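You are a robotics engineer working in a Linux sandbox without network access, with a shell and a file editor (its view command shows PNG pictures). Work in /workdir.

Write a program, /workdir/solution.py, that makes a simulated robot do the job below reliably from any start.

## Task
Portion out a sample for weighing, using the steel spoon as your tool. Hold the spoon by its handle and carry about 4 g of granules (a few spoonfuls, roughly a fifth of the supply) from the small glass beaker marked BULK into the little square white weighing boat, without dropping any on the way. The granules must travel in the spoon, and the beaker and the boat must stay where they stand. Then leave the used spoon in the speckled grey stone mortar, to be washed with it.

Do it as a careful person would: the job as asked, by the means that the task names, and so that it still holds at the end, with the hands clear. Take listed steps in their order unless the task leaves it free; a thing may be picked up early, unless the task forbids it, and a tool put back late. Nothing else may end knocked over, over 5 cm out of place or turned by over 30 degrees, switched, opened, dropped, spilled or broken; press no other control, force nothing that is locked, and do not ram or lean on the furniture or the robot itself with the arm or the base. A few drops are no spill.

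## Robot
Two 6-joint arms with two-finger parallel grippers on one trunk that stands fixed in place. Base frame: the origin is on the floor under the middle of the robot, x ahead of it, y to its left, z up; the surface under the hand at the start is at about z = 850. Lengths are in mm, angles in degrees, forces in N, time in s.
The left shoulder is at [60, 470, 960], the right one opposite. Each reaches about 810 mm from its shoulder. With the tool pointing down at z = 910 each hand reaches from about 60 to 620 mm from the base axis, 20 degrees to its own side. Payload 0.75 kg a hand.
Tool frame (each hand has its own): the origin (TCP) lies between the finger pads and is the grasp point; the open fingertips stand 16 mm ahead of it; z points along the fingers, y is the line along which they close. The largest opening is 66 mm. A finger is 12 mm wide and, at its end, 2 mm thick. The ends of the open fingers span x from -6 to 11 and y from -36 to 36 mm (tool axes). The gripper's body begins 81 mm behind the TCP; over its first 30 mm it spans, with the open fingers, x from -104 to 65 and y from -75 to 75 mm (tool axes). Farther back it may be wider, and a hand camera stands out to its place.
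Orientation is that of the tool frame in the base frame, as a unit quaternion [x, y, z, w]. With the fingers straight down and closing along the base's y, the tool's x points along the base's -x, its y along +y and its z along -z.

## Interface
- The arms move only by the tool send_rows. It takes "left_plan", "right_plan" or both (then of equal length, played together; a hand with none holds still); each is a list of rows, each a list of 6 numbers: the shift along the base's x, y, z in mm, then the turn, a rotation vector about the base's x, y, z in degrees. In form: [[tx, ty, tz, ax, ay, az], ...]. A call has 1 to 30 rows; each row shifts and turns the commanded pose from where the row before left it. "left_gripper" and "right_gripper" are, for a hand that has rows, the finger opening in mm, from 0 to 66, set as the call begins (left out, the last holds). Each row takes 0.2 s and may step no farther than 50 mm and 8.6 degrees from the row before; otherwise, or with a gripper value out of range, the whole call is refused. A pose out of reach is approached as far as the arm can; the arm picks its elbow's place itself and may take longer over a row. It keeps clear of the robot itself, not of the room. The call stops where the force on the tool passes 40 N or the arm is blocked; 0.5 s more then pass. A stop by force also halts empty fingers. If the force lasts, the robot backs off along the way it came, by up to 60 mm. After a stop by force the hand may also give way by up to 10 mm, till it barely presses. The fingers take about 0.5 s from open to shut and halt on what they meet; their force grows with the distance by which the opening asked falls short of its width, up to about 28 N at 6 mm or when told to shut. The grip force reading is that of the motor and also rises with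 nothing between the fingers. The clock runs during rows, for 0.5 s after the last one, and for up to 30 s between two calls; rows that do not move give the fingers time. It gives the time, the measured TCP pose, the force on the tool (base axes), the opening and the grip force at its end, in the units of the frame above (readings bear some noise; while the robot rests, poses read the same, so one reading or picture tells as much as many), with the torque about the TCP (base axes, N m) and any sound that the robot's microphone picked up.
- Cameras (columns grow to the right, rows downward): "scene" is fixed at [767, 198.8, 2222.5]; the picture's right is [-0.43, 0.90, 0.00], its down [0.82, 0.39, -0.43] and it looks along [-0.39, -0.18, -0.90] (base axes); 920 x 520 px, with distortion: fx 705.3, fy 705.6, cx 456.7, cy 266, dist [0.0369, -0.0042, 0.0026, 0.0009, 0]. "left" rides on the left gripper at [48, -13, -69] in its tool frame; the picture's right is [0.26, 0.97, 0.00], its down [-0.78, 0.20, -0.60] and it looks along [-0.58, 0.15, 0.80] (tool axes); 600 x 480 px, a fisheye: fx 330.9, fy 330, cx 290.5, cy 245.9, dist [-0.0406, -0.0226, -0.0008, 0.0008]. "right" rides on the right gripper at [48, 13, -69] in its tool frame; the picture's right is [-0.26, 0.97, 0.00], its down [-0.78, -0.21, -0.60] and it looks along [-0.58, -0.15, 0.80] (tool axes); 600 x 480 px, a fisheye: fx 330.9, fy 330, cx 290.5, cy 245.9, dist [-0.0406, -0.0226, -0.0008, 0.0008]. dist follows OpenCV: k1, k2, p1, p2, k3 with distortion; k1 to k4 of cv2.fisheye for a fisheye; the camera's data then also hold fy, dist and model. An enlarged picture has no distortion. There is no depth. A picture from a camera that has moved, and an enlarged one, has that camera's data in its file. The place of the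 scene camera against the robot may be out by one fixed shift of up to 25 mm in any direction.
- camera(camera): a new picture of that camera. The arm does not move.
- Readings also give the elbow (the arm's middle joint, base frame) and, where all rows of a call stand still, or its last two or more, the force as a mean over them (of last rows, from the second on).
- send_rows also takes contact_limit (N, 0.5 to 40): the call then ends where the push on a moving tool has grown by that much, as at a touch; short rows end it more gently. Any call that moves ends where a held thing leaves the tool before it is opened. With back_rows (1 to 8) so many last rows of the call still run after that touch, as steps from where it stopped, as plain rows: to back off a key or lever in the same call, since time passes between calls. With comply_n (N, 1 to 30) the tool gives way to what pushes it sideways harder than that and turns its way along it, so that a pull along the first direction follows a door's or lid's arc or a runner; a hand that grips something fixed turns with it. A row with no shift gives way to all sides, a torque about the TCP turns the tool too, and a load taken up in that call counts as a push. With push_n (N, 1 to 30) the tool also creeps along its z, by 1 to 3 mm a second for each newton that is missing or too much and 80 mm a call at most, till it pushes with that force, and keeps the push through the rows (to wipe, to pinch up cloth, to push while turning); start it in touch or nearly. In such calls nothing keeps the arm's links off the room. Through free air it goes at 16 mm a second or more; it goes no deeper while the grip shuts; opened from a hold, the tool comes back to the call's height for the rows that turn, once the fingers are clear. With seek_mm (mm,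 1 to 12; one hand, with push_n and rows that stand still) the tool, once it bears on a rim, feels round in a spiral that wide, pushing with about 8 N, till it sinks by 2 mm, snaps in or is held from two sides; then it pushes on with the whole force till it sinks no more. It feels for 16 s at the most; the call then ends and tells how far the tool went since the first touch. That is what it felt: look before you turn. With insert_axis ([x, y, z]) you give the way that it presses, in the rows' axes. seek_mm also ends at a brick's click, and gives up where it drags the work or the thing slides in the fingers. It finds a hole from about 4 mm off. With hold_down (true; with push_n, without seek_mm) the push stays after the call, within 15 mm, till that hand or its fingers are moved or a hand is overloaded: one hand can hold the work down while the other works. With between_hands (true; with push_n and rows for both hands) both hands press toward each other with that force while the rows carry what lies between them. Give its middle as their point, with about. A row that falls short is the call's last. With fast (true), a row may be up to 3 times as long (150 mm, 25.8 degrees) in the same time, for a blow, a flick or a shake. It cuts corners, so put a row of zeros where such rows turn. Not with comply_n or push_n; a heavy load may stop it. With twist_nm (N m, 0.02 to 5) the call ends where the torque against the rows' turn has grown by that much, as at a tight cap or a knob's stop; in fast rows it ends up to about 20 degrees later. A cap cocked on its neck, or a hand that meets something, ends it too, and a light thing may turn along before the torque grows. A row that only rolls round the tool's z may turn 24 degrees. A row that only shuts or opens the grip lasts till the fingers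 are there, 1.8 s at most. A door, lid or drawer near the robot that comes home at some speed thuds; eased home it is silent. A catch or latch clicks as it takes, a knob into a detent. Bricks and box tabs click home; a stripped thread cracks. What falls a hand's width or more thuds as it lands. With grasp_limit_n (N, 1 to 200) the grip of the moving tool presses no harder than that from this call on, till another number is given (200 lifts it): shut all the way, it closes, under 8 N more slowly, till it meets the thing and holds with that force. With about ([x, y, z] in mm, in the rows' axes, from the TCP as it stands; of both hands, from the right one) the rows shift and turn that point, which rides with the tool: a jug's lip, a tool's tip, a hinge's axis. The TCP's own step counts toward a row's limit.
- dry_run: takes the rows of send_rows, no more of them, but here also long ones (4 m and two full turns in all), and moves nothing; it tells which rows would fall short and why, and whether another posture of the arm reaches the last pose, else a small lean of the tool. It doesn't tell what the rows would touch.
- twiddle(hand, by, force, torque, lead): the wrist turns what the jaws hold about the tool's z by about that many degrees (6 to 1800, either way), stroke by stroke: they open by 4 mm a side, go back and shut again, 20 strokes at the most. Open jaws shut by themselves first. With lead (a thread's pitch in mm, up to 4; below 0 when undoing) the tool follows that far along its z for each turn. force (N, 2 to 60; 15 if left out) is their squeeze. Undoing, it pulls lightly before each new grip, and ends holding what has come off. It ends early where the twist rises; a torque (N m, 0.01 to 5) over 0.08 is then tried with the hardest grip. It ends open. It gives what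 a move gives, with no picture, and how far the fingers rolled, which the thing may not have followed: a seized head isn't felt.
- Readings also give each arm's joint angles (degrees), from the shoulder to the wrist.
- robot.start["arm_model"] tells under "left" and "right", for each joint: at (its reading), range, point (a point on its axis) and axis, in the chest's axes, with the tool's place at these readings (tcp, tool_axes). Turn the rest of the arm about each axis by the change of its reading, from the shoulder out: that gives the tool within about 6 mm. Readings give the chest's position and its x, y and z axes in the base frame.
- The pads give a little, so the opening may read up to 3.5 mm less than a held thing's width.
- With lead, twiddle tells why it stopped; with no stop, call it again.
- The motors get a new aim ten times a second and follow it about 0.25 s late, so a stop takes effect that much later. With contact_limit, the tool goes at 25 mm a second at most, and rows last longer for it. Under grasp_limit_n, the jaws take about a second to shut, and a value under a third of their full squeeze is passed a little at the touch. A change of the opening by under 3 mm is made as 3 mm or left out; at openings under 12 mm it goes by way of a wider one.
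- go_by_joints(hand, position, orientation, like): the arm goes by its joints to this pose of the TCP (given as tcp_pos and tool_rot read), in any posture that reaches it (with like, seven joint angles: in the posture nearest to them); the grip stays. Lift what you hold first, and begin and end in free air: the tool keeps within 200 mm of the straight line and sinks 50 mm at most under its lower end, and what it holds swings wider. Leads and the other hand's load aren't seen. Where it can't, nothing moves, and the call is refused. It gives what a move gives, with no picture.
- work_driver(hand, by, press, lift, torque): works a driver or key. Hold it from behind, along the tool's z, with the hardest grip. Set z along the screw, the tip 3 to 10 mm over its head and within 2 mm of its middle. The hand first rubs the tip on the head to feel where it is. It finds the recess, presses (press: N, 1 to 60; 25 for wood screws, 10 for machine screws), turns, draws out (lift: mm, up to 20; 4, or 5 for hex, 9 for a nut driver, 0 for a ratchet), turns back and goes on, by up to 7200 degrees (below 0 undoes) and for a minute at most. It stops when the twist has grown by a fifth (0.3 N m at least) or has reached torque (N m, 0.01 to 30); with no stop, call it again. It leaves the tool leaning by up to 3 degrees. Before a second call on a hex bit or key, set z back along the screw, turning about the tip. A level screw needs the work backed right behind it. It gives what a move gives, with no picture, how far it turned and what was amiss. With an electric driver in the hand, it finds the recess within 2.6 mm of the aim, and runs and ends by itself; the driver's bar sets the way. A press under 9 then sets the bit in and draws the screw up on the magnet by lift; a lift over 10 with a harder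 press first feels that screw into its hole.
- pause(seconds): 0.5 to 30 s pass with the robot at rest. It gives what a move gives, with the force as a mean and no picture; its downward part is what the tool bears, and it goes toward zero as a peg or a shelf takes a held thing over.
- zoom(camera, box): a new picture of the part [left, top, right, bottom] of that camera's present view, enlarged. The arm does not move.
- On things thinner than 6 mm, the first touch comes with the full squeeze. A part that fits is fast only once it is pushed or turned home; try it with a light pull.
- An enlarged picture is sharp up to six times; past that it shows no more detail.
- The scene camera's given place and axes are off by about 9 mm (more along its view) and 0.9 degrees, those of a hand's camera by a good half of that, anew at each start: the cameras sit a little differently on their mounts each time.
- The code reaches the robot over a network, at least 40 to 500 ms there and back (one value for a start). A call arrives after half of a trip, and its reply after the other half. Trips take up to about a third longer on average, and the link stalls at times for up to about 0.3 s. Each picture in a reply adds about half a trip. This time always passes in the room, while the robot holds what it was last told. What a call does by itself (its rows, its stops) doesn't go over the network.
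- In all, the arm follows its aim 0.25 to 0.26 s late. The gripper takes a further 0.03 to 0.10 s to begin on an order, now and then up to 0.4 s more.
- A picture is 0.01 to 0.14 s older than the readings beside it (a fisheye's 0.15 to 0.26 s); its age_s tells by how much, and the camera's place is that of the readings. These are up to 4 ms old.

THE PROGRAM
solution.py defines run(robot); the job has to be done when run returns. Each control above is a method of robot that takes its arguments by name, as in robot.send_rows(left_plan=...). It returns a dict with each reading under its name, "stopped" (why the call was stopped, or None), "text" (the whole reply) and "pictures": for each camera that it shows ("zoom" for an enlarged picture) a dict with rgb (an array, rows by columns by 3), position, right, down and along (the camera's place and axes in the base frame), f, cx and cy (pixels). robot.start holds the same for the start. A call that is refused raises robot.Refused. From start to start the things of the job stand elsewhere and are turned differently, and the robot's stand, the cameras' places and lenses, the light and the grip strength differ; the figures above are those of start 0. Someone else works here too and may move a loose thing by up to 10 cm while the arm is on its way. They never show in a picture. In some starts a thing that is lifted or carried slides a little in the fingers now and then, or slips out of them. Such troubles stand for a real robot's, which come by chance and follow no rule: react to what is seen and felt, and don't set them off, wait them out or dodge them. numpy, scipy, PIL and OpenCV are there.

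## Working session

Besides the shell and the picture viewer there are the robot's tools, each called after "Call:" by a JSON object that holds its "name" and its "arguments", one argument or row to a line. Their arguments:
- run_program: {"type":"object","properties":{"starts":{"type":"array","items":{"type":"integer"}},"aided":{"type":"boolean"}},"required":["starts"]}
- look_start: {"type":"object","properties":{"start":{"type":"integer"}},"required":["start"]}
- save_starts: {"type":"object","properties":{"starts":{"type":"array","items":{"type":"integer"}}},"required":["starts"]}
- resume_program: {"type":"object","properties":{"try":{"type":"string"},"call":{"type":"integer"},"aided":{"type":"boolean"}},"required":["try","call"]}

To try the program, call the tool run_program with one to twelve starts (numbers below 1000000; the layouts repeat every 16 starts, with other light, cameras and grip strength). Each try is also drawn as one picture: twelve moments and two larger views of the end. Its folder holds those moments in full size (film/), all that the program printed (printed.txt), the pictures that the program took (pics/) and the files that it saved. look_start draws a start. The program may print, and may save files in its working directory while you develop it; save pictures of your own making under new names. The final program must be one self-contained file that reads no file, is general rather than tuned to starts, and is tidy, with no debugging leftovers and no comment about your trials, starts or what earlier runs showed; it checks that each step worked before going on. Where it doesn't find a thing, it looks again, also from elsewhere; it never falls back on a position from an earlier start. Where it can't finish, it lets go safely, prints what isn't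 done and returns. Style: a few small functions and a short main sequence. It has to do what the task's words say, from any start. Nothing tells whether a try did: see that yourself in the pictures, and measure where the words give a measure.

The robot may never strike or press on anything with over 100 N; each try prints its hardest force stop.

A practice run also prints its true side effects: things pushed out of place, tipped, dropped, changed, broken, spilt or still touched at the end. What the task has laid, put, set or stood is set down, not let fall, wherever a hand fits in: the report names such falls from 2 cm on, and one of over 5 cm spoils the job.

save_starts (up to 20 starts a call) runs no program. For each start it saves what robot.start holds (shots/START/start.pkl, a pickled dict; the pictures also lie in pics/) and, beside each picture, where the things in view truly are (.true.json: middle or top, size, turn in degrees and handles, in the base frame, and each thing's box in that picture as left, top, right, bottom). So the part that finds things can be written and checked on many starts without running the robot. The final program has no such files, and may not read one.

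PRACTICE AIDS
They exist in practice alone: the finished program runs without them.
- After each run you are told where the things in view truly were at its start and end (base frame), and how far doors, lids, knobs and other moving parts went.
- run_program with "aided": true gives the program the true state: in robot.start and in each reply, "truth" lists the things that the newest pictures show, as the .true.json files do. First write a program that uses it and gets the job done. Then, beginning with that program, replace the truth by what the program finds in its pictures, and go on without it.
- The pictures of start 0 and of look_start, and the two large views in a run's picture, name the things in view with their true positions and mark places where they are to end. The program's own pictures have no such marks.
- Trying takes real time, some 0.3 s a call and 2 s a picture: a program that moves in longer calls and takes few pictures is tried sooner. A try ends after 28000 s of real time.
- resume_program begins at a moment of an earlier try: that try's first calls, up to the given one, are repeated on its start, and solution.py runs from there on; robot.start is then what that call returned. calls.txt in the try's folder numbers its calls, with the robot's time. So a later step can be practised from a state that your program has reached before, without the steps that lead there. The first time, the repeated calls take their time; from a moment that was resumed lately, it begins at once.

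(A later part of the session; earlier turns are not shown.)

```bash
cd /workdir && cat src/f_spoon.py src/g_portion.py src/h_heap.py
```

```text
MIDDLE, PINCH = np.array([-70.0, 0, 0]), np.array([-92.0, 0, -3.3])
WORK_PITCH = 54
# Grasps by preference: the hand's pitch, its heading against the spoon's, and a shift along the handle.
GRASPS = [(pitch, heading, shift) for shift in (0, 16, -26)
          for pitch, heading in ((WORK_PITCH, 0), (70, 0), (90, 0), (90, 180), (70, 180), (54, 180))]


def grasp_of(spoon, pitch, heading=0, shift=0):
    """The tool pose that takes the lying spoon by the edges of its handle."""
    axes = pointing(heading, pitch)
    return spoon @ pose(PINCH + [shift, 0, 0] - 12 * axes[:, 2], axes)


def can_grasp(bench, tool, spare=2):
    way = [raised(tool, by) for by in (0, 30, 60, 90)]
    return (slack(way) > spare - 2 and bench.room(way, HAND_POINTS, margin=6 + 2 * spare) > 3 + spare
            and bench.room(way, FINGER_POINTS * [1, 1.3, 1], margin=6 + 2 * spare) > -8 + spare)


def lying_spoon(arm, bench, near, half):
    """The pose of the spoon on the bench, as the hand's camera shows it; None where it isn't seen."""
    guess = spot_spoon(arm.look(), near, half)[1]
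    guess[2, 3] = bench.z + SPOON_DEPTH
    view = arm.look(apply(guess, MIDDLE), 85)
    fits = [fit_outline([view], 'spoon', start, [6, 6, 0.15, 12, 0.1, 5], (8, 5, 3, 1.5), MIDDLE - UP * 9)
            for start in (guess, guess @ pose(2 * MIDDLE, rz(180)))]
    spoon, share = max(fits, key=lambda fit: fit[1])
    say('lying', apply(spoon, MIDDLE), angles(spoon), round(share, 2), true_spoon())  # DEV
    keep('lying', view, spoon)  # DEV
    return spoon if share > 0.52 and spoon[2, 2] > 0.95 else None


def find_spoon(arm, bench):
    for guess in spot_anywhere(arm, bench, 'spoon'):
        middle = apply(guess, MIDDLE)
        spoon = lying_spoon(arm, bench, middle, 50) if approach(arm, bench, middle, 210) else None
        if spoon is not None:
            return spoon
    raise Trouble('the spoon was not found on the bench')


def measure_hold(arm):
    """Measures how the spoon sits in the fingers and tells whether that worked; arm.hold is None once it is gone."""
    view = arm.look(apply(arm.tool @ arm.hold, [-40, 0, 0]), 45)
    fits = []
    for slide, dip in ((0, 0), (-7, 0), (7, 0), (0, 7), (0, -7), (0, 16), (14, 0), (-14, 0)):
        guess = view.tool @ arm.hold @ pose(PINCH + [slide, 0, 0], ry(dip)) @ pose(-PINCH)
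        fits.append(fit_outline([view], 'spoon', guess, [5, 1, 0.6, 10, 4, 2], pivot=PINCH))
        if fits[-1][1] > 0.75:
            break
    spoon, share = max(fits, key=lambda fit: fit[1])
    say('held', len(fits), round(share, 2), 'open', arm.opening, 'pinch', apply(inv(view.tool) @ spoon, PINCH), angles(pose([0, 0, 0], pointing(0, WORK_PITCH)) @ inv(view.tool) @ spoon), 'mid', apply(spoon, MIDDLE - 2.3 * UP), angles(spoon), true_spoon())  # DEV
    keep('held', view, spoon)  # DEV
    if share > 0.55:
        arm.hold = inv(view.tool) @ spoon
    elif arm.opening < 1:
        arm.hold = None
    return share > 0.55


def check_hold(arm):
    measure_hold(arm)
    if arm.hold is None:
        raise Trouble('the spoon has left the fingers')


def lower(arm, tool):
    """Lowers the hand to a pose, and a little further, till it rests on the bench."""
    arm.settle(raised(tool, 8))
    for height in (3, 1, 0, -1, -2, -3, -4):
        if arm.line([raised(tool, height)], mm=3, touching=True)[2] > 1.1 and height < 1 or arm.stopped:
            break
    say('touch', height, (arm.tool - tool)[:3, 3], arm.stopped, arm.force)  # DEV


def take(arm, bench, spoon, grasp):
    """Takes the lying spoon and lifts it; arm.hold stays None where it doesn't come along."""
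    travel(arm, bench, raised(grasp_of(spoon, *grasp), 60), rest=2, grip=66)
    spoon = lying_spoon(arm, bench, apply(spoon, MIDDLE), 12)
    if spoon is None or not can_grasp(bench, grasp_of(spoon, *grasp), spare=0):
        return
    tool = grasp_of(spoon, *grasp)
    arm.line([raised(tool, 25)], grip=24)
    lower(arm, tool)
    arm.grip(0, rows=4)
    say('shut', grasp, arm.opening, (arm.tool - tool)[:3, 3], true_spoon())  # DEV
    if arm.opening > 3:
        arm.hold = inv(arm.tool) @ spoon
    else:
        arm.grip(24)
    arm.line([raised(tool, 15)], mm=5, touching=True)
    arm.line([raised(tool, 60)], rest=2)


def lay_down(arm, bench):
    """Lays the spoon on a free part of the bench, so that the working grasp fits there."""
    spoons = [pose([x, y, bench.z + SPOON_DEPTH], rz(yaw)) @ pose(-MIDDLE)
              for x in range(290, 480, 35) for y in range(-480, -140, 35) for yaw in range(0, 360, 20)]
    for tool in nearest(arm, [spoon @ inv(arm.hold) for spoon in spoons]):
        spoon = tool @ arm.hold
        working = grasp_of(spoon, WORK_PITCH)
        if (slack([working]) > 15 and slack([tool]) > 5 and can_grasp(bench, tool)
                and bench.room([spoon], SPOON_POINTS, margin=40) > -1
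                and bench.room([working], HAND_POINTS, margin=30) > 5):
            travel(arm, bench, raised(tool, 30))
            lower(arm, tool)
            arm.grip(24)
            arm.hold = None
            arm.line([raised(tool, 15)], mm=5, touching=True)
            arm.line([raised(tool, 60)], rest=2, grip=66)
            return spoon
    raise Trouble('found no free place for the spoon')


def sits_well(arm):
    """Whether the spoon is held by its handle's edges, at about the working place and angle."""
    if arm.hold is None or not measure_hold(arm):
        return False
    off = inv(grasp_of(np.eye(4), WORK_PITCH) @ arm.hold)
    slide, twist = (apply(off, PINCH) - PINCH)[0], np.abs(turn_of(off[:3, :3]))
    return arm.opening > 4.5 and -14 < slide < 5 and (twist < [8, 12, 6]).all()


def pick_up(arm, bench):
    """Ends with the spoon in the working grasp; moves it first where that grasp doesn't fit."""
    spoon = None
    for _ in range(10):
        if arm.hold is not None:
            spoon = lay_down(arm, bench)
        if spoon is None:
            spoon = find_spoon(arm, bench)
        grasp = next((grasp for grasp in GRASPS if can_grasp(bench, grasp_of(spoon, *grasp))), None)
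        if grasp is None:
            raise Trouble('the spoon lies where the hand has no room')
        take(arm, bench, spoon, grasp)
        spoon = None
        if grasp == GRASPS[0] and sits_well(arm):
            return
    raise Trouble('the spoon could not be picked up')


BOWL, BOWL_HALF, CARRY = np.array([-22.0, 0, 0]), np.array([22, 14.4]), 104.0
# The tip's way through the beaker: ahead of its axis, above the bench, and the spoon's pitch.
ENTER = [(16, CARRY, 0), (14, 84, 14), (11, 68, 36), (6, 54, 56), (2, 42, 68)]
DIG = [(0, 22, 72), (0, 8, 72), (11, 8, 65), (17.5, 9, 60), (21, 12, 57), (23, 20, 52)]
LIFT = [(23, 28, 46.5), (23, 36, 40.5), (23, 44, 34), (23, 52, 26.5), (23, 60, 18), (22, 68, 10.5), (20, 78, 3)]
# Tipped back, the load rolls into the bowl; tipped ahead, what is loose on its rim drops back into the beaker.
SETTLE = [(17, 96, -8), (15, 114, -23), (8, 95, 9), (10, CARRY, 0)]
# Pitches and rolls at which the bowl is empty.
TIPPED = list(product((60, 70, 80), (90, -90)))


def foot(bench, name):
    return pose(np.r_[bench.at[name][:2, 3], bench.z])


def scoop_way(bench, heading, drift, steps=ENTER + DIG + LIFT + SETTLE, reach=23, lowest=0):
    """The spoon's poses while scooping; its heading drifts with its pitch."""
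    return [foot(bench, 'beaker') @ pose(UP * max(height, lowest), rz(heading + drift * (1 - pitch / 72)))
            @ pose([ahead * reach / 23, 0, 0], ry(pitch)) for ahead, height, pitch in steps]


def pour_way(bench, heading, drift, pitch, roll, aim=(0, 0, 0)):
    """The spoon's poses from level above the boat to tipped, with the bowl's low lip just over the boat's floor."""
    way = []
    for above, dip, part in ((CARRY - 29, 0, 0), (18, 4, 0), (0, 14, 0), (0, 14, 0.2), (0, 14, 0.4), (0, 14, 0.7), (0, 14, 1)):
        axes = rz(heading + drift * part) @ ry(dip + (pitch - dip) * part) @ rx(roll * part)
        down = -axes[2, :2] * BOWL_HALF
        lip = BOWL + [8, 0, 0] + np.r_[down * BOWL_HALF * (0.7, 1.3), 0] / np.hypot(norm(down), 6)
        spoon = pose(aim - axes @ lip, axes)
        points = apply(spoon, SPOON_POINTS)
        floor = np.interp(norm(points[:, :2], axis=1), (14, 23), (12, 21))
        way.append(foot(bench, 'boat') @ raised(spoon, above + aim[2] + (floor - points[:, 2]).max()))
    return way


def carry_way(start, end):
    """Poses of the spoon from one to another, with its bowl on a straight line."""
    return [step @ pose(-BOWL) for step in between(start @ pose(BOWL), end @ pose(BOWL), 20, 8)]


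def tools_for(arm, spoons):
    grasp = inv(arm.hold)
    return [spoon @ grasp for spoon in spoons]


def merit(arm, bench, spoons):
    """Positive where the arm can take the spoon through these poses; the more room, the higher."""
    tools = tools_for(arm, spoons)
    joints = slack(tools)
    if joints < 0:
        return joints
    rooms = (bench.room(tools, HAND_POINTS) - 8, bench.room(tools, FINGER_POINTS, but=['beaker']),
             bench.room(spoons, SPOON_POINTS, margin=4, but=['beaker', 'boat']) * 4)
    return min(joints, 15, *rooms) + joints / 20


def plan_round(arm, bench):
    """The ways of scooping and of pouring that suit the arm best."""
    def usable(way_of, choices):
        ways = [(choice, way_of(bench, *choice)) for choice in choices]
        rated = [(merit(arm, bench, way), choice, way) for choice, way in ways]
        return [(rating - abs(choice[1]) / 15, choice, way) for rating, choice, way in rated if rating > 0]

    scoops = usable(scoop_way, product(range(0, 360, 10), (0, -20, 20, -40, 40, -60, 60)))
    pours = usable(pour_way, [(*a, *b) for a, b in product(product(range(0, 360, 10), (0, -30, 30)), TIPPED)])
    pairs = [(min(a[0], b[0]) + (a[0] + b[0]) / 10 - 2 * norm(a[2][-1][:3, 0] - b[2][0][:3, 0]), a, b)
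             for a, b in product(scoops, pours)]
    for _, scoop, pour in sorted(pairs, key=lambda pair: -pair[0]):
        if merit(arm, bench, carry_way(scoop[2][-1], pour[2][0])) > 3:
            say('plan', scoop[1], pour[1], np.array([scoop[0], pour[0], merit(arm, bench, carry_way(scoop[2][-1], pour[2][0]))]), len(scoops), len(pours))  # DEV
            return scoop[1], pour[1]
    say(len(scoops), len(pours))  # DEV
    raise Trouble('found no way from the beaker to the boat')


def scoop(arm, bench, plan, reach, lowest):
    """Takes a spoonful along the beaker's far wall and lets it settle. Returns how far that pushed the beaker."""
    def way(steps):
        return tools_for(arm, scoop_way(bench, *plan, steps, reach, lowest))

    locate(arm, bench, 'beaker', way(ENTER)[0])
    before = bench.at['beaker']
    check_hold(arm)
    arm.line(way(ENTER), mm=8, degrees=5)
    arm.settle(way(ENTER)[-1])
    if measure_place(arm, bench, 'beaker') is None:
        arm.line(way(ENTER)[::-1], mm=8, degrees=5)
        raise Trouble('the spoon is not in the beaker')
    misses = []
    for steps in (DIG[:2], DIG[2:4], DIG[4:], LIFT[:3], LIFT[3:]):
        arm.line(way(steps), mm=4, degrees=3)
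        misses.append(rz(-plan[0]) @ ((arm.tool - way(steps)[-1]) @ arm.hold)[:3, 3])  # DEV
    say('misses', *misses)  # DEV
    for steps, rest in ((SETTLE[:2], 3), (SETTLE[2:3], 18), (SETTLE[3:], 8)):
        arm.line(way(steps), mm=6, degrees=3, rest=rest)
    measure_place(arm, bench, 'beaker')
    return (rz(-plan[0]) @ (bench.at['beaker'] - before)[:3, 3])[0]


def overturned(arm, bench, spoon):
    """The tipped spoon turned about its tip so that the bowl faces down, as far as the arm allows."""
    twists = sorted(product(range(-16, 17, 8), repeat=3), key=norm)
    spoons = [pose(spoon[:3, 3], turn(twist) @ spoon[:3, :3]) for twist in twists]
    spoons.sort(key=lambda turned: max(turned[2, 2], -0.3))
    return next((turned for turned in spoons if merit(arm, bench, [spoon, turned]) > 3), spoon)


def deliver(arm, bench, plan, aim):
    """Carries the spoonful level to the boat and tips it in; False where the boat isn't there."""
    def way():
        return pour_way(bench, *plan, aim)

    arm.line(tools_for(arm, carry_way(forward(arm.goal) @ arm.hold, way()[0])), mm=10, degrees=3, rest=2)
    check_hold(arm)
    if measure_place(arm, bench, 'boat') is None:
        return False
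    tools = tools_for(arm, way())
    arm.line(tools[:2], mm=6, degrees=3)
    arm.line(tools[2:3], mm=4, degrees=3)
    arm.line(tools[3:], mm=3, degrees=4, rest=3)
    lifted = raised(way()[-1], 12)
    arm.line(tools_for(arm, [lifted, overturned(arm, bench, lifted)]), mm=5, degrees=5, rest=3)
    say('over', np.degrees(np.arccos((arm.tool @ arm.hold)[2, 2])).round())  # DEV
    arm.line([raised(tool, 25) for tool in tools[:1:-1]] + tools[:1], mm=12)
    return True


def put_back(arm, bench, plan):
    """Tips what the spoon holds back into the beaker."""
    way = scoop_way(bench, *plan, ENTER)
    arm.line(tools_for(arm, carry_way(forward(arm.goal) @ arm.hold, way[0]) + way + way[::-1]), mm=8, degrees=4)


BOAT_FLOOR, HEAP_PER_GRAM = -14.0, 1240.0   # mm from the rim; cubic mm of heaped granules


def boat_views(arm, bench):
    """Three pictures of the boat from places well apart, with their cameras in the boat's own frame."""
    views, eyes = [], []

    def apart(tool):
        return min([75] + [norm((tool @ arm.mount)[:3, 3] - eye) for eye in eyes])

    tools = without_swing(arm, viewpoints(bench, arm, bench.at['boat'][:3, 3], 205, BESIDE_SPOON, (WORK_PITCH, 66)))
    for _ in range(3):
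        view = locate(arm, bench, 'boat', max(nearest(arm, tools), key=apart))
        eyes.append(view.frame[:3, 3])
        view.frame = inv(bench.at['boat']) @ view.frame
        views.append(view)
        KEEP.pop(); keep('count', view)  # DEV
    return views


def grain_detail(view):
    """The shading inside the boat's rim that is about as fine as the granules."""
    size, grey = view.lens['f'] / norm(view.frame[:3, 3]), np.log(view.grey + 10)
    inside = cv2.fillPoly(np.zeros_like(grey), [view.project(0.86 * OUTLINES['boat'][0]).astype(np.int32)], 1)
    return (gaussian_filter(grey, 0.25 * size) - gaussian_filter(grey, 1.1 * size)) * inside


def heap_in(views, step=1 / 3):
    """The heap's volume and middle. Its top lies where the views agree, as far as there is shade between granules."""
    x, y = stencil(24, step)
    details, levels = [grain_detail(view) for view in views], np.arange(BOAT_FLOOR + 1, -3, 0.25)

    def seen_at(z):
        points = np.stack(np.broadcast_arrays(x, y, z), -1)
        return np.array([view.sample(view.project(points), detail) for view, detail in zip(views, details)])

    def agreement(layers):
        layers = layers / np.sqrt(gaussian_filter(layers**2, (0, 3, 3)) + 1e-4)
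        return gaussian_filter(layers.sum(0)**2 - (layers**2).sum(0), 4.5) / 6

    scores = np.array([agreement(seen_at(z)) for z in levels])
    top = levels[scores.argmax(0)]
    shade = -seen_at(top).mean(0)
    gaps = (shade > max(0.012, 0.2 * np.percentile(shade, 98))) & (gaussian_filter(scores.max(0), 8) > 0.25)
    covered = cv2.morphologyEx(np.pad(gaps, 10).astype(np.uint8), cv2.MORPH_CLOSE, disc(13))
    volumes = cv2.erode(covered, disc(3))[10:-10, 10:-10] * (top - BOAT_FLOOR) * step**2
    return volumes.sum(), np.array([(volumes * x).sum(), (volumes * y).sum(), 0]) / (volumes.sum() + 200)


def weigh(arm, bench):
    """The grams in the boat, and how far their middle lies from the boat's."""
    volume, middle = heap_in(boat_views(arm, bench))
    return volume / HEAP_PER_GRAM, bench.at['boat'][:3, :3] @ middle
```

```bash
cd /workdir && cat src/i_mortar.py src/j_main.py; cat devhead.py devdump.py devend.py
```

```text
# The mortar's surface: distances from its axis, and heights above the bench.
MORTAR_SURFACE = (0, 30, 34, 41, 47.5, 49, 51, 65, 66), (21, 21, 23, 32, 41, 53, 91, 91, 0)
OPEN_FINGER_POINTS = FINGER_POINTS + np.sign(FINGER_POINTS) * [0, 7, 0]


def over_mortar(bench, points, margin):
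    """The least height of points above the mortar, with its wall taken thicker by margin."""
    points = points - bench.at['mortar'][:3, 3] + MORTAR_HEIGHT * UP
    radius = norm(points[:, :2], axis=1)
    radius += np.clip(58 - radius, -margin, margin)
    return (points[:, 2] - np.interp(radius, *MORTAR_SURFACE)).min()


def mortar_way(arm, bench):
    """Tool poses above the mortar, with the spoon as low in it as can be, and drawn back from there."""
    ways, hand = [], np.vstack([HAND_POINTS, OPEN_FINGER_POINTS])
    inward = rz(azimuth(SHOULDER - bench.at['mortar'][:3, 3]))[:, 0]
    for heading, pitch, roll, ahead in product(range(0, 360, 10), (48, 56, 64, 72), range(-165, 166, 15), (0, 12, 24)):
        spoon = foot(bench, 'mortar') @ pose(np.zeros(3), rz(heading)) @ pose([ahead, 0, 0], ry(pitch) @ rx(roll))
        spoon = raised(spoon, 1 - over_mortar(bench, apply(spoon, SPOON_POINTS), 2))
        tool = spoon @ inv(arm.hold)
        back = tool @ pose([0, 0, -35])
        tools = [pose(inward * 20 + UP * 80) @ tool, raised(tool, 35), tool, back, raised(back, 40)]
        joints = slack(tools)
        if joints > 0 and over_mortar(bench, apply(tool, hand), 4) > 3 and bench.room(tools, hand, but=['mortar']) > 10:
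            swing = abs(inverse(tool)[5] - arm.goal[5])
            ways.append((apply(spoon, MIDDLE)[2] + abs(roll) / 12 + swing / 20 - 1.5 * min(joints, 14), tools))
            ways[-1] += ((heading, pitch, roll, ahead), np.array([apply(spoon, MIDDLE)[2] - bench.z, spoon[2, 3] - bench.z, joints]))  # DEV
    if not ways:
        raise Trouble('found no way into the mortar')
    say('mortar way', len(ways), *min(ways, key=lambda way: way[0])[2:])  # DEV
    return min(ways, key=lambda way: way[0])[1]


def above_mortar(arm, bench):
    centre = bench.at['mortar'][:3, 3]
    tools = without_swing(arm, viewpoints(bench, arm, centre, 230, BESIDE_SPOON[:1], (35, 45, 55, 65, 75)))
    return min(tools, key=lambda tool: norm((tool @ arm.mount)[:2, 3] - centre[:2]) + norm(inverse(tool) - arm.goal) / 3)


def tip_over_mortar(arm, bench, tool):
    """Goes to a pose above the mortar; where the arm allows, it tips the spoon only once the bowl is over it."""
    start, end = forward(arm.goal) @ arm.hold, tool @ arm.hold
    over = pose(0.6 * (apply(end, BOWL) - apply(start, BOWL))) @ start
    way = carry_way(start, over) + carry_way(over, end)
    say('tip over', merit(arm, bench, way))  # DEV
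    if merit(arm, bench, way) > 1:
        arm.line(tools_for(arm, way), mm=15, degrees=5)
    else:
        travel(arm, bench, tool)


def leave_in_mortar(arm, bench):
    """Stands the spoon in the mortar, lets go and draws back."""
    locate(arm, bench, 'mortar', above_mortar(arm, bench))
    above, near, inside, back, clear = mortar_way(arm, bench)
    tip_over_mortar(arm, bench, above)
    arm.line([near, raised(inside, 12)], mm=10)
    arm.settle(raised(inside, 6))
    arm.line([inside], mm=3, touching=True)
    say('inside', (arm.tool - inside)[:3, 3], true_spoon())  # DEV
    arm.grip(20, rows=5)
    say('open', true_spoon())  # DEV
    arm.hold = None
    arm.line([back], mm=5, touching=True)
    arm.line([clear], rest=2)
    say('left', true_spoon(), thing('mortar') and thing('mortar')['centre'])  # DEV


def in_mortar(arm, bench):
    """Whether something has come to lie in the mortar, as the scene camera shows it with the arms parked."""
    travel(arm, bench, PARKED, rest=2)
    centre = bench.at['mortar'][:3, 3] - 20 * UP
    (before, points), (after, _) = (view.from_above(centre, 55, 1) for view in (bench.empty_mortar, bench.overhead(centre, 80)))
    change = np.log((after + 10) / (before + 10))
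    changed = np.abs(gaussian_filter(change - gaussian_filter(change, 7), 0.7)) > 0.08
    say('changed', changed[norm(points - centre, axis=2) < 55].sum())  # DEV
    keep('m1', bench.overhead(centre, 90), centre)  # DEV
    return changed[norm(points - centre, axis=2) < 55].sum() > 250


ENOUGH = 3.7   # grams


def portion(arm, bench):
    """Carries spoonfuls to the boat till it holds enough."""
    reach, aim, grams = 22.2, np.zeros(3), 0
    for _ in range(12):
        before, (grams, middle) = grams, weigh(arm, bench)
        print(f'the boat holds about {grams:.1f} g')
        say('grams', round(grams, 2), middle, 'reach', round(reach, 1))  # DEV
        if grams >= ENOUGH:
            return
        if not sits_well(arm):
            pick_up(arm, bench)
        scooping, pouring = plan_round(arm, bench)
        expected = grams + min(grams - before, 1)
        pushed = scoop(arm, bench, scooping, reach, lowest=np.interp(expected, (4.2, 4.6), (8, 11)))
        say('pushed', round(pushed, 1), 'expected', round(expected, 2))  # DEV
        reach = np.clip(reach + np.clip(0.5 * (1.5 - pushed), -1.5, 0.8), 20.5, 24)
        aim = np.r_[np.clip(aim / 2 - middle, -6, 6)[:2], grams / 2]
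        if not deliver(arm, bench, pouring, aim):
            put_back(arm, bench, scooping)
    raise Trouble('the boat does not hold enough')


def stow(arm, bench):
    """Leaves the spoon in the mortar."""
    if not sits_well(arm):
        pick_up(arm, bench)
    leave_in_mortar(arm, bench)
    if not in_mortar(arm, bench):
        raise Trouble('the spoon is not in the mortar')


def back_off(arm, bench):
    """Lifts the hand clear of everything and sees whether it still holds the spoon."""
    rise = bench.z + MORTAR_HEIGHT + 15 - apply(arm.tool, carried(arm))[:, 2].min()
    arm.play(rising(arm.tool, rise, mm=8), rest=2, touching=True)
    if arm.hold is not None:
        measure_hold(arm)


def attempt(step, arm, bench, tries):
    for _ in range(tries):
        try:
            step(arm, bench)
            return True
        except Trouble as trouble:
            print(f'{step.__name__}: {trouble}')
        try:
            back_off(arm, bench)
        except Trouble as trouble:
            print(f'back_off: {trouble}')
    return False


def withdraw(arm, bench):
    if arm.hold is not None:
        lay_down(arm, bench)
    travel(arm, bench, PARKED, grip=66)


def run(robot):
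    robot = Spy(robot)  # DEV
    arm, bench = Arm(robot), Bench(robot)
    found = attempt(survey, arm, bench, 3)
    portioned = found and attempt(portion, arm, bench, 5)
    stowed = found and attempt(stow, arm, bench, 4)
    if not stowed:
        attempt(withdraw, arm, bench, 2)
    if not portioned:
        print('Not done: the boat does not hold about 4 g of granules.')
    if not stowed:
        print('Not done: the spoon is not in the mortar.')
    finish(robot, arm, bench)  # DEV
import pickle as _pk, numpy as _np, time as _time
_np.set_printoptions(precision=1, suppress=True, linewidth=200)
LOG = []; KEEP = []; LAST = {}
def say(*a):
    with open('say.txt','a') as f: print(LAST.get('n',0), *a, file=f)
def thing(name):
    return LAST.get(name)
def true_spoon():
    t = thing('spoon')
    return '' if t is None else f"| true {[int(c) for c in t['centre']]} {t['yaw']} {t['tilt']}"
def angles(F):
    return Rotation.from_matrix(F[:3, :3]).as_euler('ZYX', degrees=True)
class Spy:
    def __init__(s, r): s._r = r; s.start = r.start; s.Refused = r.Refused; s._note(r.start)
    def _note(s, out):
        for t in out.get('truth', []):
            for k in ('spoon', 'beaker', 'boat', 'mortar'):
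                if k in t['name']: LAST[k] = t
        return out
    def __getattr__(s, k):
        def call(**kw):
            LAST['n'] = LAST.get('n', 0) + 1
            return s._note(getattr(s._r, k)(**kw))
        return call
def dump(**kw): _pk.dump(dict(views=KEEP, log=LOG, **kw), open('log.pkl', 'wb'))
def keep(n, v, *m): KEEP.append((n, v.lens, v.tool, v.frame, getattr(v, 'opening', 0), *m))
def scene_zoom(robot,bench,name,at,half):
    v=enlarged(robot,'scene',bench.ov,at,half);v.frame[:3,3]+=bench.shift;keep(name,v,at)
def dump_boat(robot,arm,bench):
    B=bench.at['boat'];best=[]
    for h in (0,90,180,270):
      for p in (40,50,60,75):
        g=B@pose([0,0,4],pointing(h,p));F=B@pose([0,0,0],rz(h));hold=inv(g)@F
        s=slack([g,raised(g,90)]);r=bench.room([g],HAND_POINTS)
        if s>0 and r>0:best.append((min(s,r,10)+p/100,g,F,hold))
    _,g,F,hold=max(best,key=lambda b:b[0])
    travel(arm,bench,raised(g,50),grip=66);arm.settle(raised(g,22));arm.line([g],mm=4,touching=True)
    arm.grip(52,5);arm.line([raised(g,110)],mm=8)
    spots=[np.array([x,y,bench.z]) for x in (330,360,390,420) for y in range(-480,-100,30)]
    free=lambda s:max(m for m in range(0,125,10) if m==0 or bench.height(s[None],margin=m)[0]==bench.z)
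    at=max(spots,key=lambda s:free(s)-abs(s[1]+330)/30);best=[]
    for h in range(0,360,10):
        for p,r in ((100,0),(50,100),(50,-100),(75,90),(75,-90)):
            W=[pose(at+[0,330*(min(max(k,.2),.8)-.5),80],rz(h)@ry(p*k)@rx(r*k)) for k in (0,.2,.3,.45,.6,.8,1)];W[0]=raised(W[0],50)
            T=[w@inv(hold) for w in W];C=[s@inv(hold) for s in between(raised(F,110),W[0],20,8)]
            best.append((min(slack(T),slack(C+T[:1]),bench.room(T,HAND_POINTS),12)-abs(h-azimuth(F[:3,0])%360)/100,T,C))
    s,T,C=max(best,key=lambda b:b[0]);say('dump merit',s,at,free(at))
    arm.line(C,mm=12,degrees=4);arm.line(T,mm=3,degrees=2,rest=3)
    arm.line([pose([0,0,d])@T[-1] for d in (15,-10,15,-10,30)],mm=40)
    arm.line([raised(T[0],10)]+C[::-1]+[raised(g,20)]);arm.line([raised(g,2)],mm=4,touching=True);arm.grip(66);arm.line([raised(g,110)])
    tools=nearest(arm,viewpoints(bench,arm,at,300,rays=[(-.25,-.1,.95)],pitches=(65,80)))
    for t in (tools[0],tools[3]):
        travel(arm,bench,t,rest=2);keep('table',arm.look(at,95),at)
    keep('tablewide',arm.look(),at)
def finish(robot,arm,bench):
    try:
        if 'boat' in bench.at:keep('sall',bench.overhead((bench.at['boat']+bench.at['beaker'])[:3,3]/2,240))
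        if DUMP:dump_boat(robot,arm,bench)
    except Trouble as e:print(e)
    dump(at=bench.at,z=bench.z)
```

```bash
cd /workdir && cat rep.py yl.py && ls runs | tail -40 && python rep.py 046 && python rep.py 049
```

```text
exec(open('dev.py').read())
import re
runs=sorted(glob.glob(f'runs/{sys.argv[1]}_start*'),key=lambda r:int(r.split('start')[1]));crops=[]
for r in runs:
    L=open(r+'/say.txt').read().splitlines();g=lambda k:[l.split() for l in L if l.split()[1]==k]
    H=[(l.split()[0],float(l.split()[3]),np.array([float(x) for x in re.findall(r'-?\d+\.\d*',l[l.index('pinch'):l.index('mid')])])) for l in L if l.split()[1]=='held']
    jumps=[f"{b[0]}:{b[1]}{(b[2]-a[2]).round(1)}" for a,b in zip(H,H[1:]) if (np.abs(b[2]-a[2])>[1.5,1,1.5,1.5,2,4]).any()]
    d,V=views_of(r[5:]);v=[v for n,v in V if n=='sall'];S=[]
    if v:S=[p for p in strays(v[0],d['at'],d['z']) if v[0].from_above(p,22,1)[0].astype(float).std()<.3*np.median(v[0].from_above(p,22,1)[0])+8 and (v[0].from_above(p,22,1)[0]>np.median(v[0].from_above(p,22,1)[0])*1.5+15).sum()<70];crops+=[cv2.putText(v[0].from_above(p,30,.6,v[0].rgb)[0].copy(),r.split('start')[1],(2,12),0,.4,(255,255,0)) for p in S]
    print(r[5:],'g',[x[2] for x in g('grams')][1:],'push',[x[2] for x in g('pushed')],'over',min([x[2] for x in g('over')] or [0]),'takes',len(g('shut')),'minshare',min([h[1] for h in H] or [0]),'chg',[x[2] for x in g('changed')],'stops',len(g('STOP')),'strays',len(S),*jumps)
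if crops:save('v/a.png',grid(crops,12))
import glob,re,sys,numpy as np
np.set_printoptions(precision=2,suppress=True,linewidth=170)
rows=[]
for p in sys.argv[1:]:
  for r in sorted(glob.glob(f'runs/{p}_*')):
    last=None;k=0;cur=None
    for l in open(r+'/say.txt'):
        w=l.split()
        if len(w)<2:continue
        if w[1]=='misses':m=[float(x) for x in re.findall(r'-?\d+\.\d*',l)];cur=m
        if w[1]=='pushed':pu=float(w[2])
        if w[1]=='grams':
            g=float(w[2])
            if cur is not None and last is not None:rows.append([int(r.split('start')[1]),k,g-last,pu,reach]+cur);k+=1
            last=g;reach=float(w[-1]);cur=None
R=np.array(rows);print(len(R))
for k in range(8):
    s=R[R[:,1]==k]
    if len(s):print(k,len(s),'yield',np.percentile(s[:,2],[0,10,50,90,100]),'push',np.percentile(s[:,3],[0,10,50,90,100]),'reach',s[:,4].mean().round(1))
print('miss mean',R[:,5:].mean(0));print('miss sd',R[:,5:].std(0))
s=R[R[:,1]>0];X=np.c_[np.ones(len(s)),s[:,1],s[:,3:]];b=np.linalg.lstsq(X,s[:,2],rcond=None)[0];print(b, (s[:,2]-X@b).std(), s[:,2].std())
for lo,hi in ((-9,0),(0,.7),(.7,1.5),(1.5,2.5),(2.5,9)):
    t=s[(s[:,3]>lo)&(s[:,3]<=hi)];print(lo,hi,len(t),t[:,2].mean().round(2),t[:,2].std().round(2))
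029_start114
029_start115
029_start121
029_start123
030_start105
030_start111
031_start105
031_start16
031_start18
032_start111
033_start111
034_start111
035_start111
036_start105
037_start105
038_start105
039_start105
040_start105
041_start105
042_start105
043_start105
044_start105
045_start105
046_start127
046_start128
046_start129
046_start130
046_start131
046_start132
046_start136
046_start137
047_start130
048_start130
049_start129
049_start130
049_start131
050_start128
050_start130
050_start136
050_start137
046_start127 g ['1.2', '1.92', '2.72', '3.42', '4.05'] push ['3.8', '1.3', '-0.8', '2.1', '0.5'] over 107.0 takes 2 minshare 0.65 chg ['1178'] stops 0 strays 0
046_start128 g ['0.91', '1.76', '2.39', '3.54', '3.53', '3.89'] push ['0.1', '-0.8', '0.5', '3.1', '1.8', '0.3'] over 108.0 takes 1 minshare 0.62 chg ['1081'] stops 0 strays 0
046_start129 g ['1.98', '2.56', '3.32', '3.96'] push ['1.3', '2.4', '2.2', '0.1'] over 107.0 takes 2 minshare 0.6 chg ['1077'] stops 0 strays 0
046_start130 g ['1.7', '2.74', '3.5', '4.1'] push ['3.3', '1.8', '1.4', '1.1'] over 107.0 takes 1 minshare 0.64 chg ['1009'] stops 0 strays 1
046_start131 g ['1.54', '2.11', '2.99', '3.36', '3.76'] push ['3.2', '1.4', '0.4', '0.7', '1.3'] over 107.0 takes 1 minshare 0.62 chg ['1122'] stops 0 strays 0
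046_start132 g ['1.34', '2.85', '3.32', '3.9'] push ['1.3', '4.5', '1.0', '-2.6'] over 107.0 takes 2 minshare 0.72 chg ['1047'] stops 0 strays 0
046_start136 g ['1.9', '1.88', '2.85', '3.39', '3.65', '3.95'] push ['1.8', '2.0', '0.5', '0.9', '2.4', '-0.1'] over 107.0 takes 1 minshare 0.68 chg ['1453'] stops 0 strays 0
046_start137 g ['1.59', '2.39', '3.14', '3.55', '3.64', '3.83'] push ['2.0', '2.1', '-0.2', '-0.2', '-0.7', '1.6'] over 108.0 takes 2 minshare 0.65 chg ['1358'] stops 0 strays 0
049_start129 g ['1.51', '2.25', '2.27', '2.21', '2.28', '2.21'] push ['3.2', '2.3'] over 107.0 takes 2 minshare 0.34 chg [] stops 0 strays 0 138:0.34[-1.4  0.3 -1.   0.4  0.  -4.5]
049_start130 g ['2.14', '2.09', '2.73', '3.32', '4.14'] push ['3.7', '3.3', '1.8', '1.9', '1.6'] over 107.0 takes 2 minshare 0.64 chg ['1100'] stops 1 strays 0 107:0.73[  0.6   0.   -0.3   0.  -10.3  -0.2]
049_start131 g ['1.44', '1.46', '2.54', '3.14', '3.95'] push ['2.7', '2.0', '2.2', '2.2', '1.0'] over 107.0 takes 1 minshare 0.64 chg ['1279'] stops 0 strays 0
```

```bash
cd /workdir && python yl.py 046 050 029 028 027; ls runs/050_start128; cat runs/050_start128/printed.txt; cat runs/050_start128/say.txt | head -80
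```

```text
147
0 32 yield [0.91 1.03 1.52 1.98 2.45] push [-1.    0.01  1.75  3.48  3.8 ] reach 22.4
1 32 yield [-0.02  0.59  0.94  1.36  1.53] push [-0.8   0.02  1.35  2.4   4.5 ] reach 21.9
2 32 yield [0.16 0.47 0.79 0.99 1.23] push [-1.   -0.47  0.7   1.89  2.7 ] reach 21.7
3 26 yield [0.17 0.39 0.71 0.9  1.15] push [-2.6  -0.85  0.9   2.3   3.3 ] reach 21.9
4 11 yield [-0.01  0.07  0.34  0.63  0.72] push [-2.1 -2.  -0.4  1.8  2.4] reach 22.2
5 8 yield [0.08 0.16 0.27 0.32 0.36] push [-1.5  -1.29 -0.05  0.9   1.6 ] reach 22.8
6 3 yield [0.03 0.06 0.16 0.3  0.33] push [-1.3  -1.08 -0.2   2.28  2.9 ] reach 23.7
7 2 yield [-0.06 -0.03  0.08  0.18  0.21] push [-1.1  -0.99 -0.55 -0.11  0.  ] reach 23.3
miss mean [ 0.75  0.34  0.   -0.31 -0.07  0.32  0.12  0.05 -0.17 -0.11 -0.16  0.15 -0.53  0.03 -0.41]
miss sd [0.91 1.13 1.36 0.94 0.97 1.29 0.66 0.72 0.92 0.64 0.89 1.08 1.05 1.25 1.37]
[ 1.25 -0.12  0.04 -0.01 -0.03  0.06 -0.    0.06 -0.   -0.11 -0.04  0.01  0.   -0.02 -0.07 -0.06  0.03  0.   -0.  ] 0.23137574285840204 0.35404928474754155
-9 0 33 0.49 0.35
0 0.7 23 0.77 0.23
0.7 1.5 28 0.79 0.28
1.5 2.5 24 0.73 0.37
2.5 9 7 1.05 0.39
calls.txt
film
film.png
log.pkl
pics
printed.txt
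say.txt
solution.py
the boat holds about 0.0 g
the boat holds about 1.1 g
the boat holds about 2.1 g
the boat holds about 3.0 g
the boat holds about 3.7 g
the boat holds about 4.1 g
22 calibration 18 [ 0.  -0.4 -0.1  4.9  0.3 -1.3] [ 3.3 -0.  -1.4] [ 419.9 -200.2  922.2] [361.3 -21.6 865.7] 0.8
25 boat [-0.2  0.3 -2.1] 0.96 [374.0, -35.0, 858.0]
27 boat [ 0.6 -0.6 -0.3] 0.95 [374.0, -35.0, 858.0]
29 boat [-1.4  1.  -0.1] 0.99 [374.0, -35.0, 858.0]
29 grams 0.01 [ 0.  -0.9  0. ] reach 22.2
34 lying [ 353.7 -376.7  859. ] [177.4  -0.   -1.7] 0.93 | true [358, -390, 857] 176.0 0
37 lying [ 352.3 -376.6  859. ] [177.4  -0.   -1. ] 0.91 | true [358, -390, 857] 176.0 0
45 touch 0 [-0.2 -0.3  1.6] None [-16.2  -2.7   4. ]
46 shut (54, 0, 0) 6.2 [-0.3 -0.3  1.6] | true [358, -389, 857] 176.0 0
49 held 1 0.96 open 6.2 pinch [-1.4  1.  12.9] [-0.2 -0.6  0.4] mid [ 352.1 -375.3  914.5] [177.2  -0.4  -0.8] | true [358, -389, 915] 176.0 0
49 plan (330, 0) (0, 0, 80, 90) [16.1 15.9 17.1] 93 83
51 beaker [-0.2 -0.7 -0. ] 0.72 [429.0, -215.0, 886.0]
52 held 8 0.6 open 6.2 pinch [-4.2  1.  10.1] [ 2.4  4.5 11. ] mid [ 367.4 -166.1  949.8] [-27.5   5.   10.6] | true [378, -181, 953] -31.0 2
58 beaker [-0.3  0.4 -0.1] 0.95 [429.0, -215.0, 886.0]
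60 beaker [ 0.  -0.1 -0.1] 0.96 [429.0, -215.0, 886.0]
62 beaker [ 1.1 -0.6 -0.1] 0.98 [430.0, -216.0, 886.0]
64 beaker [ 2.8 -1.5 -0. ] 0.96 [432.0, -217.0, 886.0]
66 beaker [ 4.9 -2.7 -0. ] 0.96 [433.0, -218.0, 886.0]
68 beaker [ 5.  -3.1 -0. ] 0.96 [433.0, -218.0, 886.0]
70 beaker [ 4.9 -3.  -0. ] 0.86 [433.0, -218.0, 886.0]
70 stages reach 22.2 push [0.1 1.2 3.2 5.6 5.9 5.8] tip [ 0.7 14.2 16.4 16.4 16.6 13.2] z [ 9.7  9.2 12.2 20.4 43.1 78.5]
74 beaker [ 4.9 -3.  -0. ] 0.71 [433.0, -218.0, 886.0]
74 pushed 5.3 expected 0.01
76 held 3 0.84 open 6.2 pinch [-1.3  1.2 12.2] [0.1 0.7 1.1] mid [306.2 -17.9 951.3] [-1.2 -4.4 -9.9] | true [317, -29, 953] -2.0 10
77 boat [ 1.2 -1.3 -0.1] 0.91 [374.0, -35.0, 858.0]
82 over 108.0
85 boat [-0.2 -0.4 -0.2] 0.94 [374.0, -35.0, 858.0]
87 boat [0.1 1.2 0.1] 0.99 [374.0, -35.0, 858.0]
89 boat [ 0.4 -0.   0.2] 1.0 [374.0, -35.0, 858.0]
89 grams 1.1 [ 4.  -3.3  0. ] reach 20.7
90 held 1 0.95 open 5.9 pinch [-1.5  1.1 12. ] [-0.4  0.6  0.5] mid [283.9 -61.7 935.8] [-30.2   0.2   0.1] | true [295, -72, 937] -31.0 2
90 plan (90, 0) (80, 0, 80, -90) [15.8 15.2 16.3] 95 76
93 beaker [1.8 1.2 0. ] 0.71 [433.0, -218.0, 886.0]
94 held 8 0.62 open 5.9 pinch [-1.6  1.2 11.9] [-0.5  0.8  1.6] mid [ 423.1 -258.9  951.2] [89.7  0.2  1.1] | true [429, -276, 951] 89.0 2
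97 beaker [-0.5 -0.3 -0.1] 0.96 [433.0, -218.0, 886.0]
99 beaker [-0.1 -0.   0.2] 0.96 [433.0, -218.0, 886.0]
101 beaker [-0.2  0.3  0.1] 0.98 [433.0, -218.0, 886.0]
103 beaker [-0.3  1.9  0. ] 0.98 [433.0, -216.0, 886.0]
105 beaker [-0.4  2.7  0. ] 0.96 [433.0, -215.0, 886.0]
107 beaker [-0.1  3.   0. ] 0.96 [433.0, -215.0, 886.0]
109 beaker [ 0.   1.1 -0. ] 0.96 [433.0, -217.0, 886.0]
109 stages reach 20.7 push [-0.   0.3  1.9  2.7  3.   1.1] tip [ 0.3 14.5 16.5 18.4 18.1 17.5] z [ 7.6  8.  10.4 18.9 44.6 77.7]
113 beaker [-0.2  1.1  0. ] 0.78 [433.0, -217.0, 886.0]
113 pushed 0.8 expected 2.1
115 held 1 0.83 open 5.9 pinch [-1.4  1.2 11.9] [-0.3  1.2  1.6] mid [343.8 -73.9 950. ] [80.4  0.4  0.2] | true [355, -90, 951] 79.0 1
116 boat [ 0.3  0.8 -0. ] 0.81 [374.0, -35.0, 858.0]
121 over 109.0
124 boat [ 0.3 -0.4 -0.2] 0.97 [374.0, -35.0, 858.0]
126 boat [-1.9  0.7  0.1] 1.0 [374.0, -35.0, 858.0]
128 boat [ 0.9  0.1 -0. ] 0.95 [374.0, -35.0, 858.0]
128 grams 2.08 [-3.1 -0.1  0. ] reach 21.0
129 held 1 0.95 open 5.9 pinch [-1.5  1.2 11.9] [-0.3  1.1  2.7] mid [364.5 -89.5 957.3] [149.7  12.9   2.5] | true [378, -105, 958] 149.0 13
129 plan (100, -20) (80, 0, 80, -90) [14.8 14.4 16.2] 94 82
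131 beaker [ 0.1 -0.2  0. ] 0.72 [433.0, -217.0, 886.0]
132 held 8 0.68 open 5.9 pinch [-1.5  1.2 12.1] [-0.3  0.8  2.3] mid [ 413.5 -255.   952.1] [79.8 -0.6 -0.3] | true [419, -272, 952] 79.0 0
136 beaker [-0.6 -0.4  0. ] 0.94 [433.0, -217.0, 886.0]
138 beaker [-0.1  0.4  0.1] 0.96 [433.0, -217.0, 886.0]
140 beaker [-0.2  0.4  0. ] 0.96 [433.0, -217.0, 886.0]
142 beaker [0.1 0.4 0.1] 0.98 [433.0, -217.0, 886.0]
144 beaker [-0.1  0.7 -0. ] 0.96 [433.0, -217.0, 886.0]
146 beaker [ 0.2  0.2 -0. ] 0.94 [433.0, -217.0, 886.0]
148 beaker [ 0.3 -0.3 -0.1] 0.94 [432.0, -218.0, 886.0]
148 stages reach 21.0 push [ 0.4  0.4  0.4  0.7  0.2 -0.3] tip [-1.1 14.9 19.3 20.9 20.9 17.3] z [ 6.1 10.3 12.  19.4 44.4 78.1]
152 beaker [ 0.3 -0.4 -0. ] 0.75 [432.0, -218.0, 886.0]
152 pushed -0.7 expected 3.05
154 held 2 0.76 open 5.9 pinch [-1.2  1.2 12. ] [-0.2  1.5  1.7] mid [351.2 -72.  952.7] [80.   0.3 -1.1] | true [362, -88, 954] 79.0 1
155 boat [ 0.4 -0.7 -0.1] 0.83 [374.0, -35.0, 858.0]
160 over 108.0
163 boat [ 0.3  0.1 -0.1] 0.99 [374.0, -35.0, 858.0]
165 boat [-1.6  0.6  0.2] 1.0 [374.0, -35.0, 858.0]
167 boat [ 0.9 -0.1  0.1] 0.96 [374.0, -35.0, 858.0]
167 grams 2.97 [-3.4  3.1  0. ] reach 21.8
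168 held 1 0.96 open 5.9 pinch [-1.3  1.3 12. ] [-0.2  1.2  2.8] mid [364.6 -90.5 957.1] [149.5  13.3   2.7] | true [378, -106, 958] 148.0 14
168 plan (100, -20) (80, 0, 80, -90) [14.8 14.2 16.2] 94 83
170 beaker [-0.2  0.2 -0. ] 0.73 [432.0, -218.0, 886.0]
171 held 8 0.65 open 5.9 pinch [-1.3  1.2 12.1] [-0.3  1.2  2.8] mid [ 413.9 -254.6  951.5] [79.9 -0.3  0.1] | true [420, -272, 951] 79.0 1
174 beaker [-0.3 -0.4  0.1] 0.96 [432.0, -218.0, 886.0]
176 beaker [-0.2  0.2  0.2] 0.96 [432.0, -218.0, 886.0]
178 beaker [-0.2  0.1  0. ] 0.96 [432.0, -218.0, 886.0]
180 beaker [0.  0.4 0.1] 0.98 [432.0, -218.0, 886.0]
```

```bash
cd /workdir && cat dev.py && cat ed.py && nproc
```

```text
import pickle,json,glob,time,sys,os
exec(open("/workdir/devhead.py").read());LOG=None;say=print
for f in sorted(glob.glob('/workdir/src/*.py')):exec(open(f).read())
np.set_printoptions(precision=2,suppress=True,linewidth=170)
from PIL import Image
def load(f):
    p=json.load(open(f[:-4]+'.json'))
    for k in ['position','right','down','along','dist']:
        if k in p:p[k]=np.array(p[k],float)
    p['rgb']=np.array(Image.open(f).convert('RGB'));return p
class Fake:
    def __init__(s,n):s.start=pickle.load(open(f'/workdir/shots/{n}/start.pkl','rb'))
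def save(f,im):Image.fromarray(im).save(f)
def vcat(ims):
    w=max(i.shape[1] for i in ims);return np.vstack([np.pad(i,((0,0),(0,w-i.shape[1]),(0,0))) for i in ims])
def hcat(ims):
    h=max(i.shape[0] for i in ims);return np.hstack([np.pad(i,((0,h-i.shape[0]),(0,0),(0,0))) for i in ims])
def grid(ims,c):return vcat([hcat(ims[i:i+c]) for i in range(0,len(ims),c)])
def draw(view,name,frame,k=3,pad=15,reach=None,txt=''):
    uv=view.project(apply(frame,OUTLINES[name][0]));ok=view.sees(apply(frame,OUTLINES[name][0]))
    if not ok.any():return view.rgb
    lo=np.maximum(uv[ok].min(0)-pad,0).astype(int);hi=(uv[ok].max(0)+pad).astype(int)
    im=cv2.resize(view.rgb[lo[1]:hi[1],lo[0]:hi[0]],None,fx=k,fy=k,interpolation=cv2.INTER_CUBIC)
    for p in uv[ok]:cv2.circle(im,tuple((((p-lo+.5)*k-.5)*16).astype(int)),16,(255,0,0),-1,16,4)
    if reach:
        e=find_edges(view,name,frame,reach)
        for p,w in zip(e[0],e[2]):
            if w>.4:cv2.circle(im,tuple((((p-lo+.5)*k-.5)*16).astype(int)),16,(0,255,0),-1,16,4)
    cv2.putText(im,txt,(2,14),0,.5,(255,255,0));return im
def views_of(run):
    d=pickle.load(open(f'/workdir/runs/{run}/log.pkl','rb'));out=[]
    for n,lens,tool,frame,op,*more in d["views"]:
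        v=View(lens);v.tool,v.frame,v.opening,v.more=tool,frame,op,more;out.append((n,v))
    return d,out
def small(im,w):return cv2.resize(im,(w,int(im.shape[0]*w/im.shape[1])),interpolation=cv2.INTER_AREA)
def layout(n):
    T=json.load(open(f'shots/{n}/pics/000_scene.true.json'))['things']
    g=lambda k:[t for t in T if k in t['name']][0]
    b=Bench(None)
    for name,h in (('beaker',72.5),('boat',16),('mortar',90)):b.at[name]=pose([*g(name)['centre'][:2],850+h],rz(g(name)['yaw']))
    b.note_clutter(View(Fake(n).start['pictures']['scene']))
    sp=g('spoon');S=pose([*sp['centre'][:2],859.3],rz(sp['yaw']))@pose([70,0,0])
    return b,S
def count_on_table(v,centre,half,step=.25,exclude=()):
    im,P=v.from_above(np.array(centre,float),half,step)
    bg=cv2.medianBlur(im.astype(np.uint8),101).astype(np.float32);bg=np.minimum(bg,np.median(im)*1.5)
    top=np.percentile(im[im>np.median(im)+80],70)
    m=(im>bg+.42*(top-bg))
    for c,r in exclude:m&=norm(P[...,:2]-c[:2],axis=2)>r
    n,lab,st,_=cv2.connectedComponentsWithStats(m.astype(np.uint8));A=st[1:,4]*step**2;A=A[A>4]
    one=np.median(A[A<1.45*np.percentile(A,25)])
    return np.maximum(np.round(A/one),1).sum(),A.sum()/one,one,(m*255).astype(np.uint8)
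def strays(v,at,z):
    c=np.r_[(at['boat']+at['beaker'])[:2,3]/2,z+1];im,P=v.from_above(c,(170,330),.6)
    bg=cv2.medianBlur(im.astype(np.uint8),31).astype(np.float32)
    m=(im>bg*1.6+25)&(bg<np.median(im)*1.9)
    for k,r in (('boat',27),('beaker',30),('mortar',66)):
        for h in np.linspace(0,1,6):
            top=at[k][:3,3];top=np.r_[top[:2],z+(top[2]-z)*h];e=v.frame[:3,3];g=e+(top-e)*(e[2]-z)/(e[2]-top[2])
            if k=='boat':m&=np.abs((P-g)@at[k][:3,:3])[...,:2].max(-1)>32
            else:m&=norm(P[...,:2]-g[:2],axis=2)>r+2
    n,lab,st,cen=cv2.connectedComponentsWithStats(m.astype(np.uint8))
    return [P[int(c[1]),int(c[0])] for s,c in zip(st[1:],cen[1:]) if 6<s[4]*.36<60 and max(s[2:4])<28 and P[int(c[1]),int(c[0])][0]>at['boat'][0,3]-170]
def sub(p,*pairs):
    s=open(p).read()
    for a,b in pairs:
        assert s.count(a)==1,(p,a,s.count(a))
        s=s.replace(a,b)
    open(p,'w').write(s)
2
```

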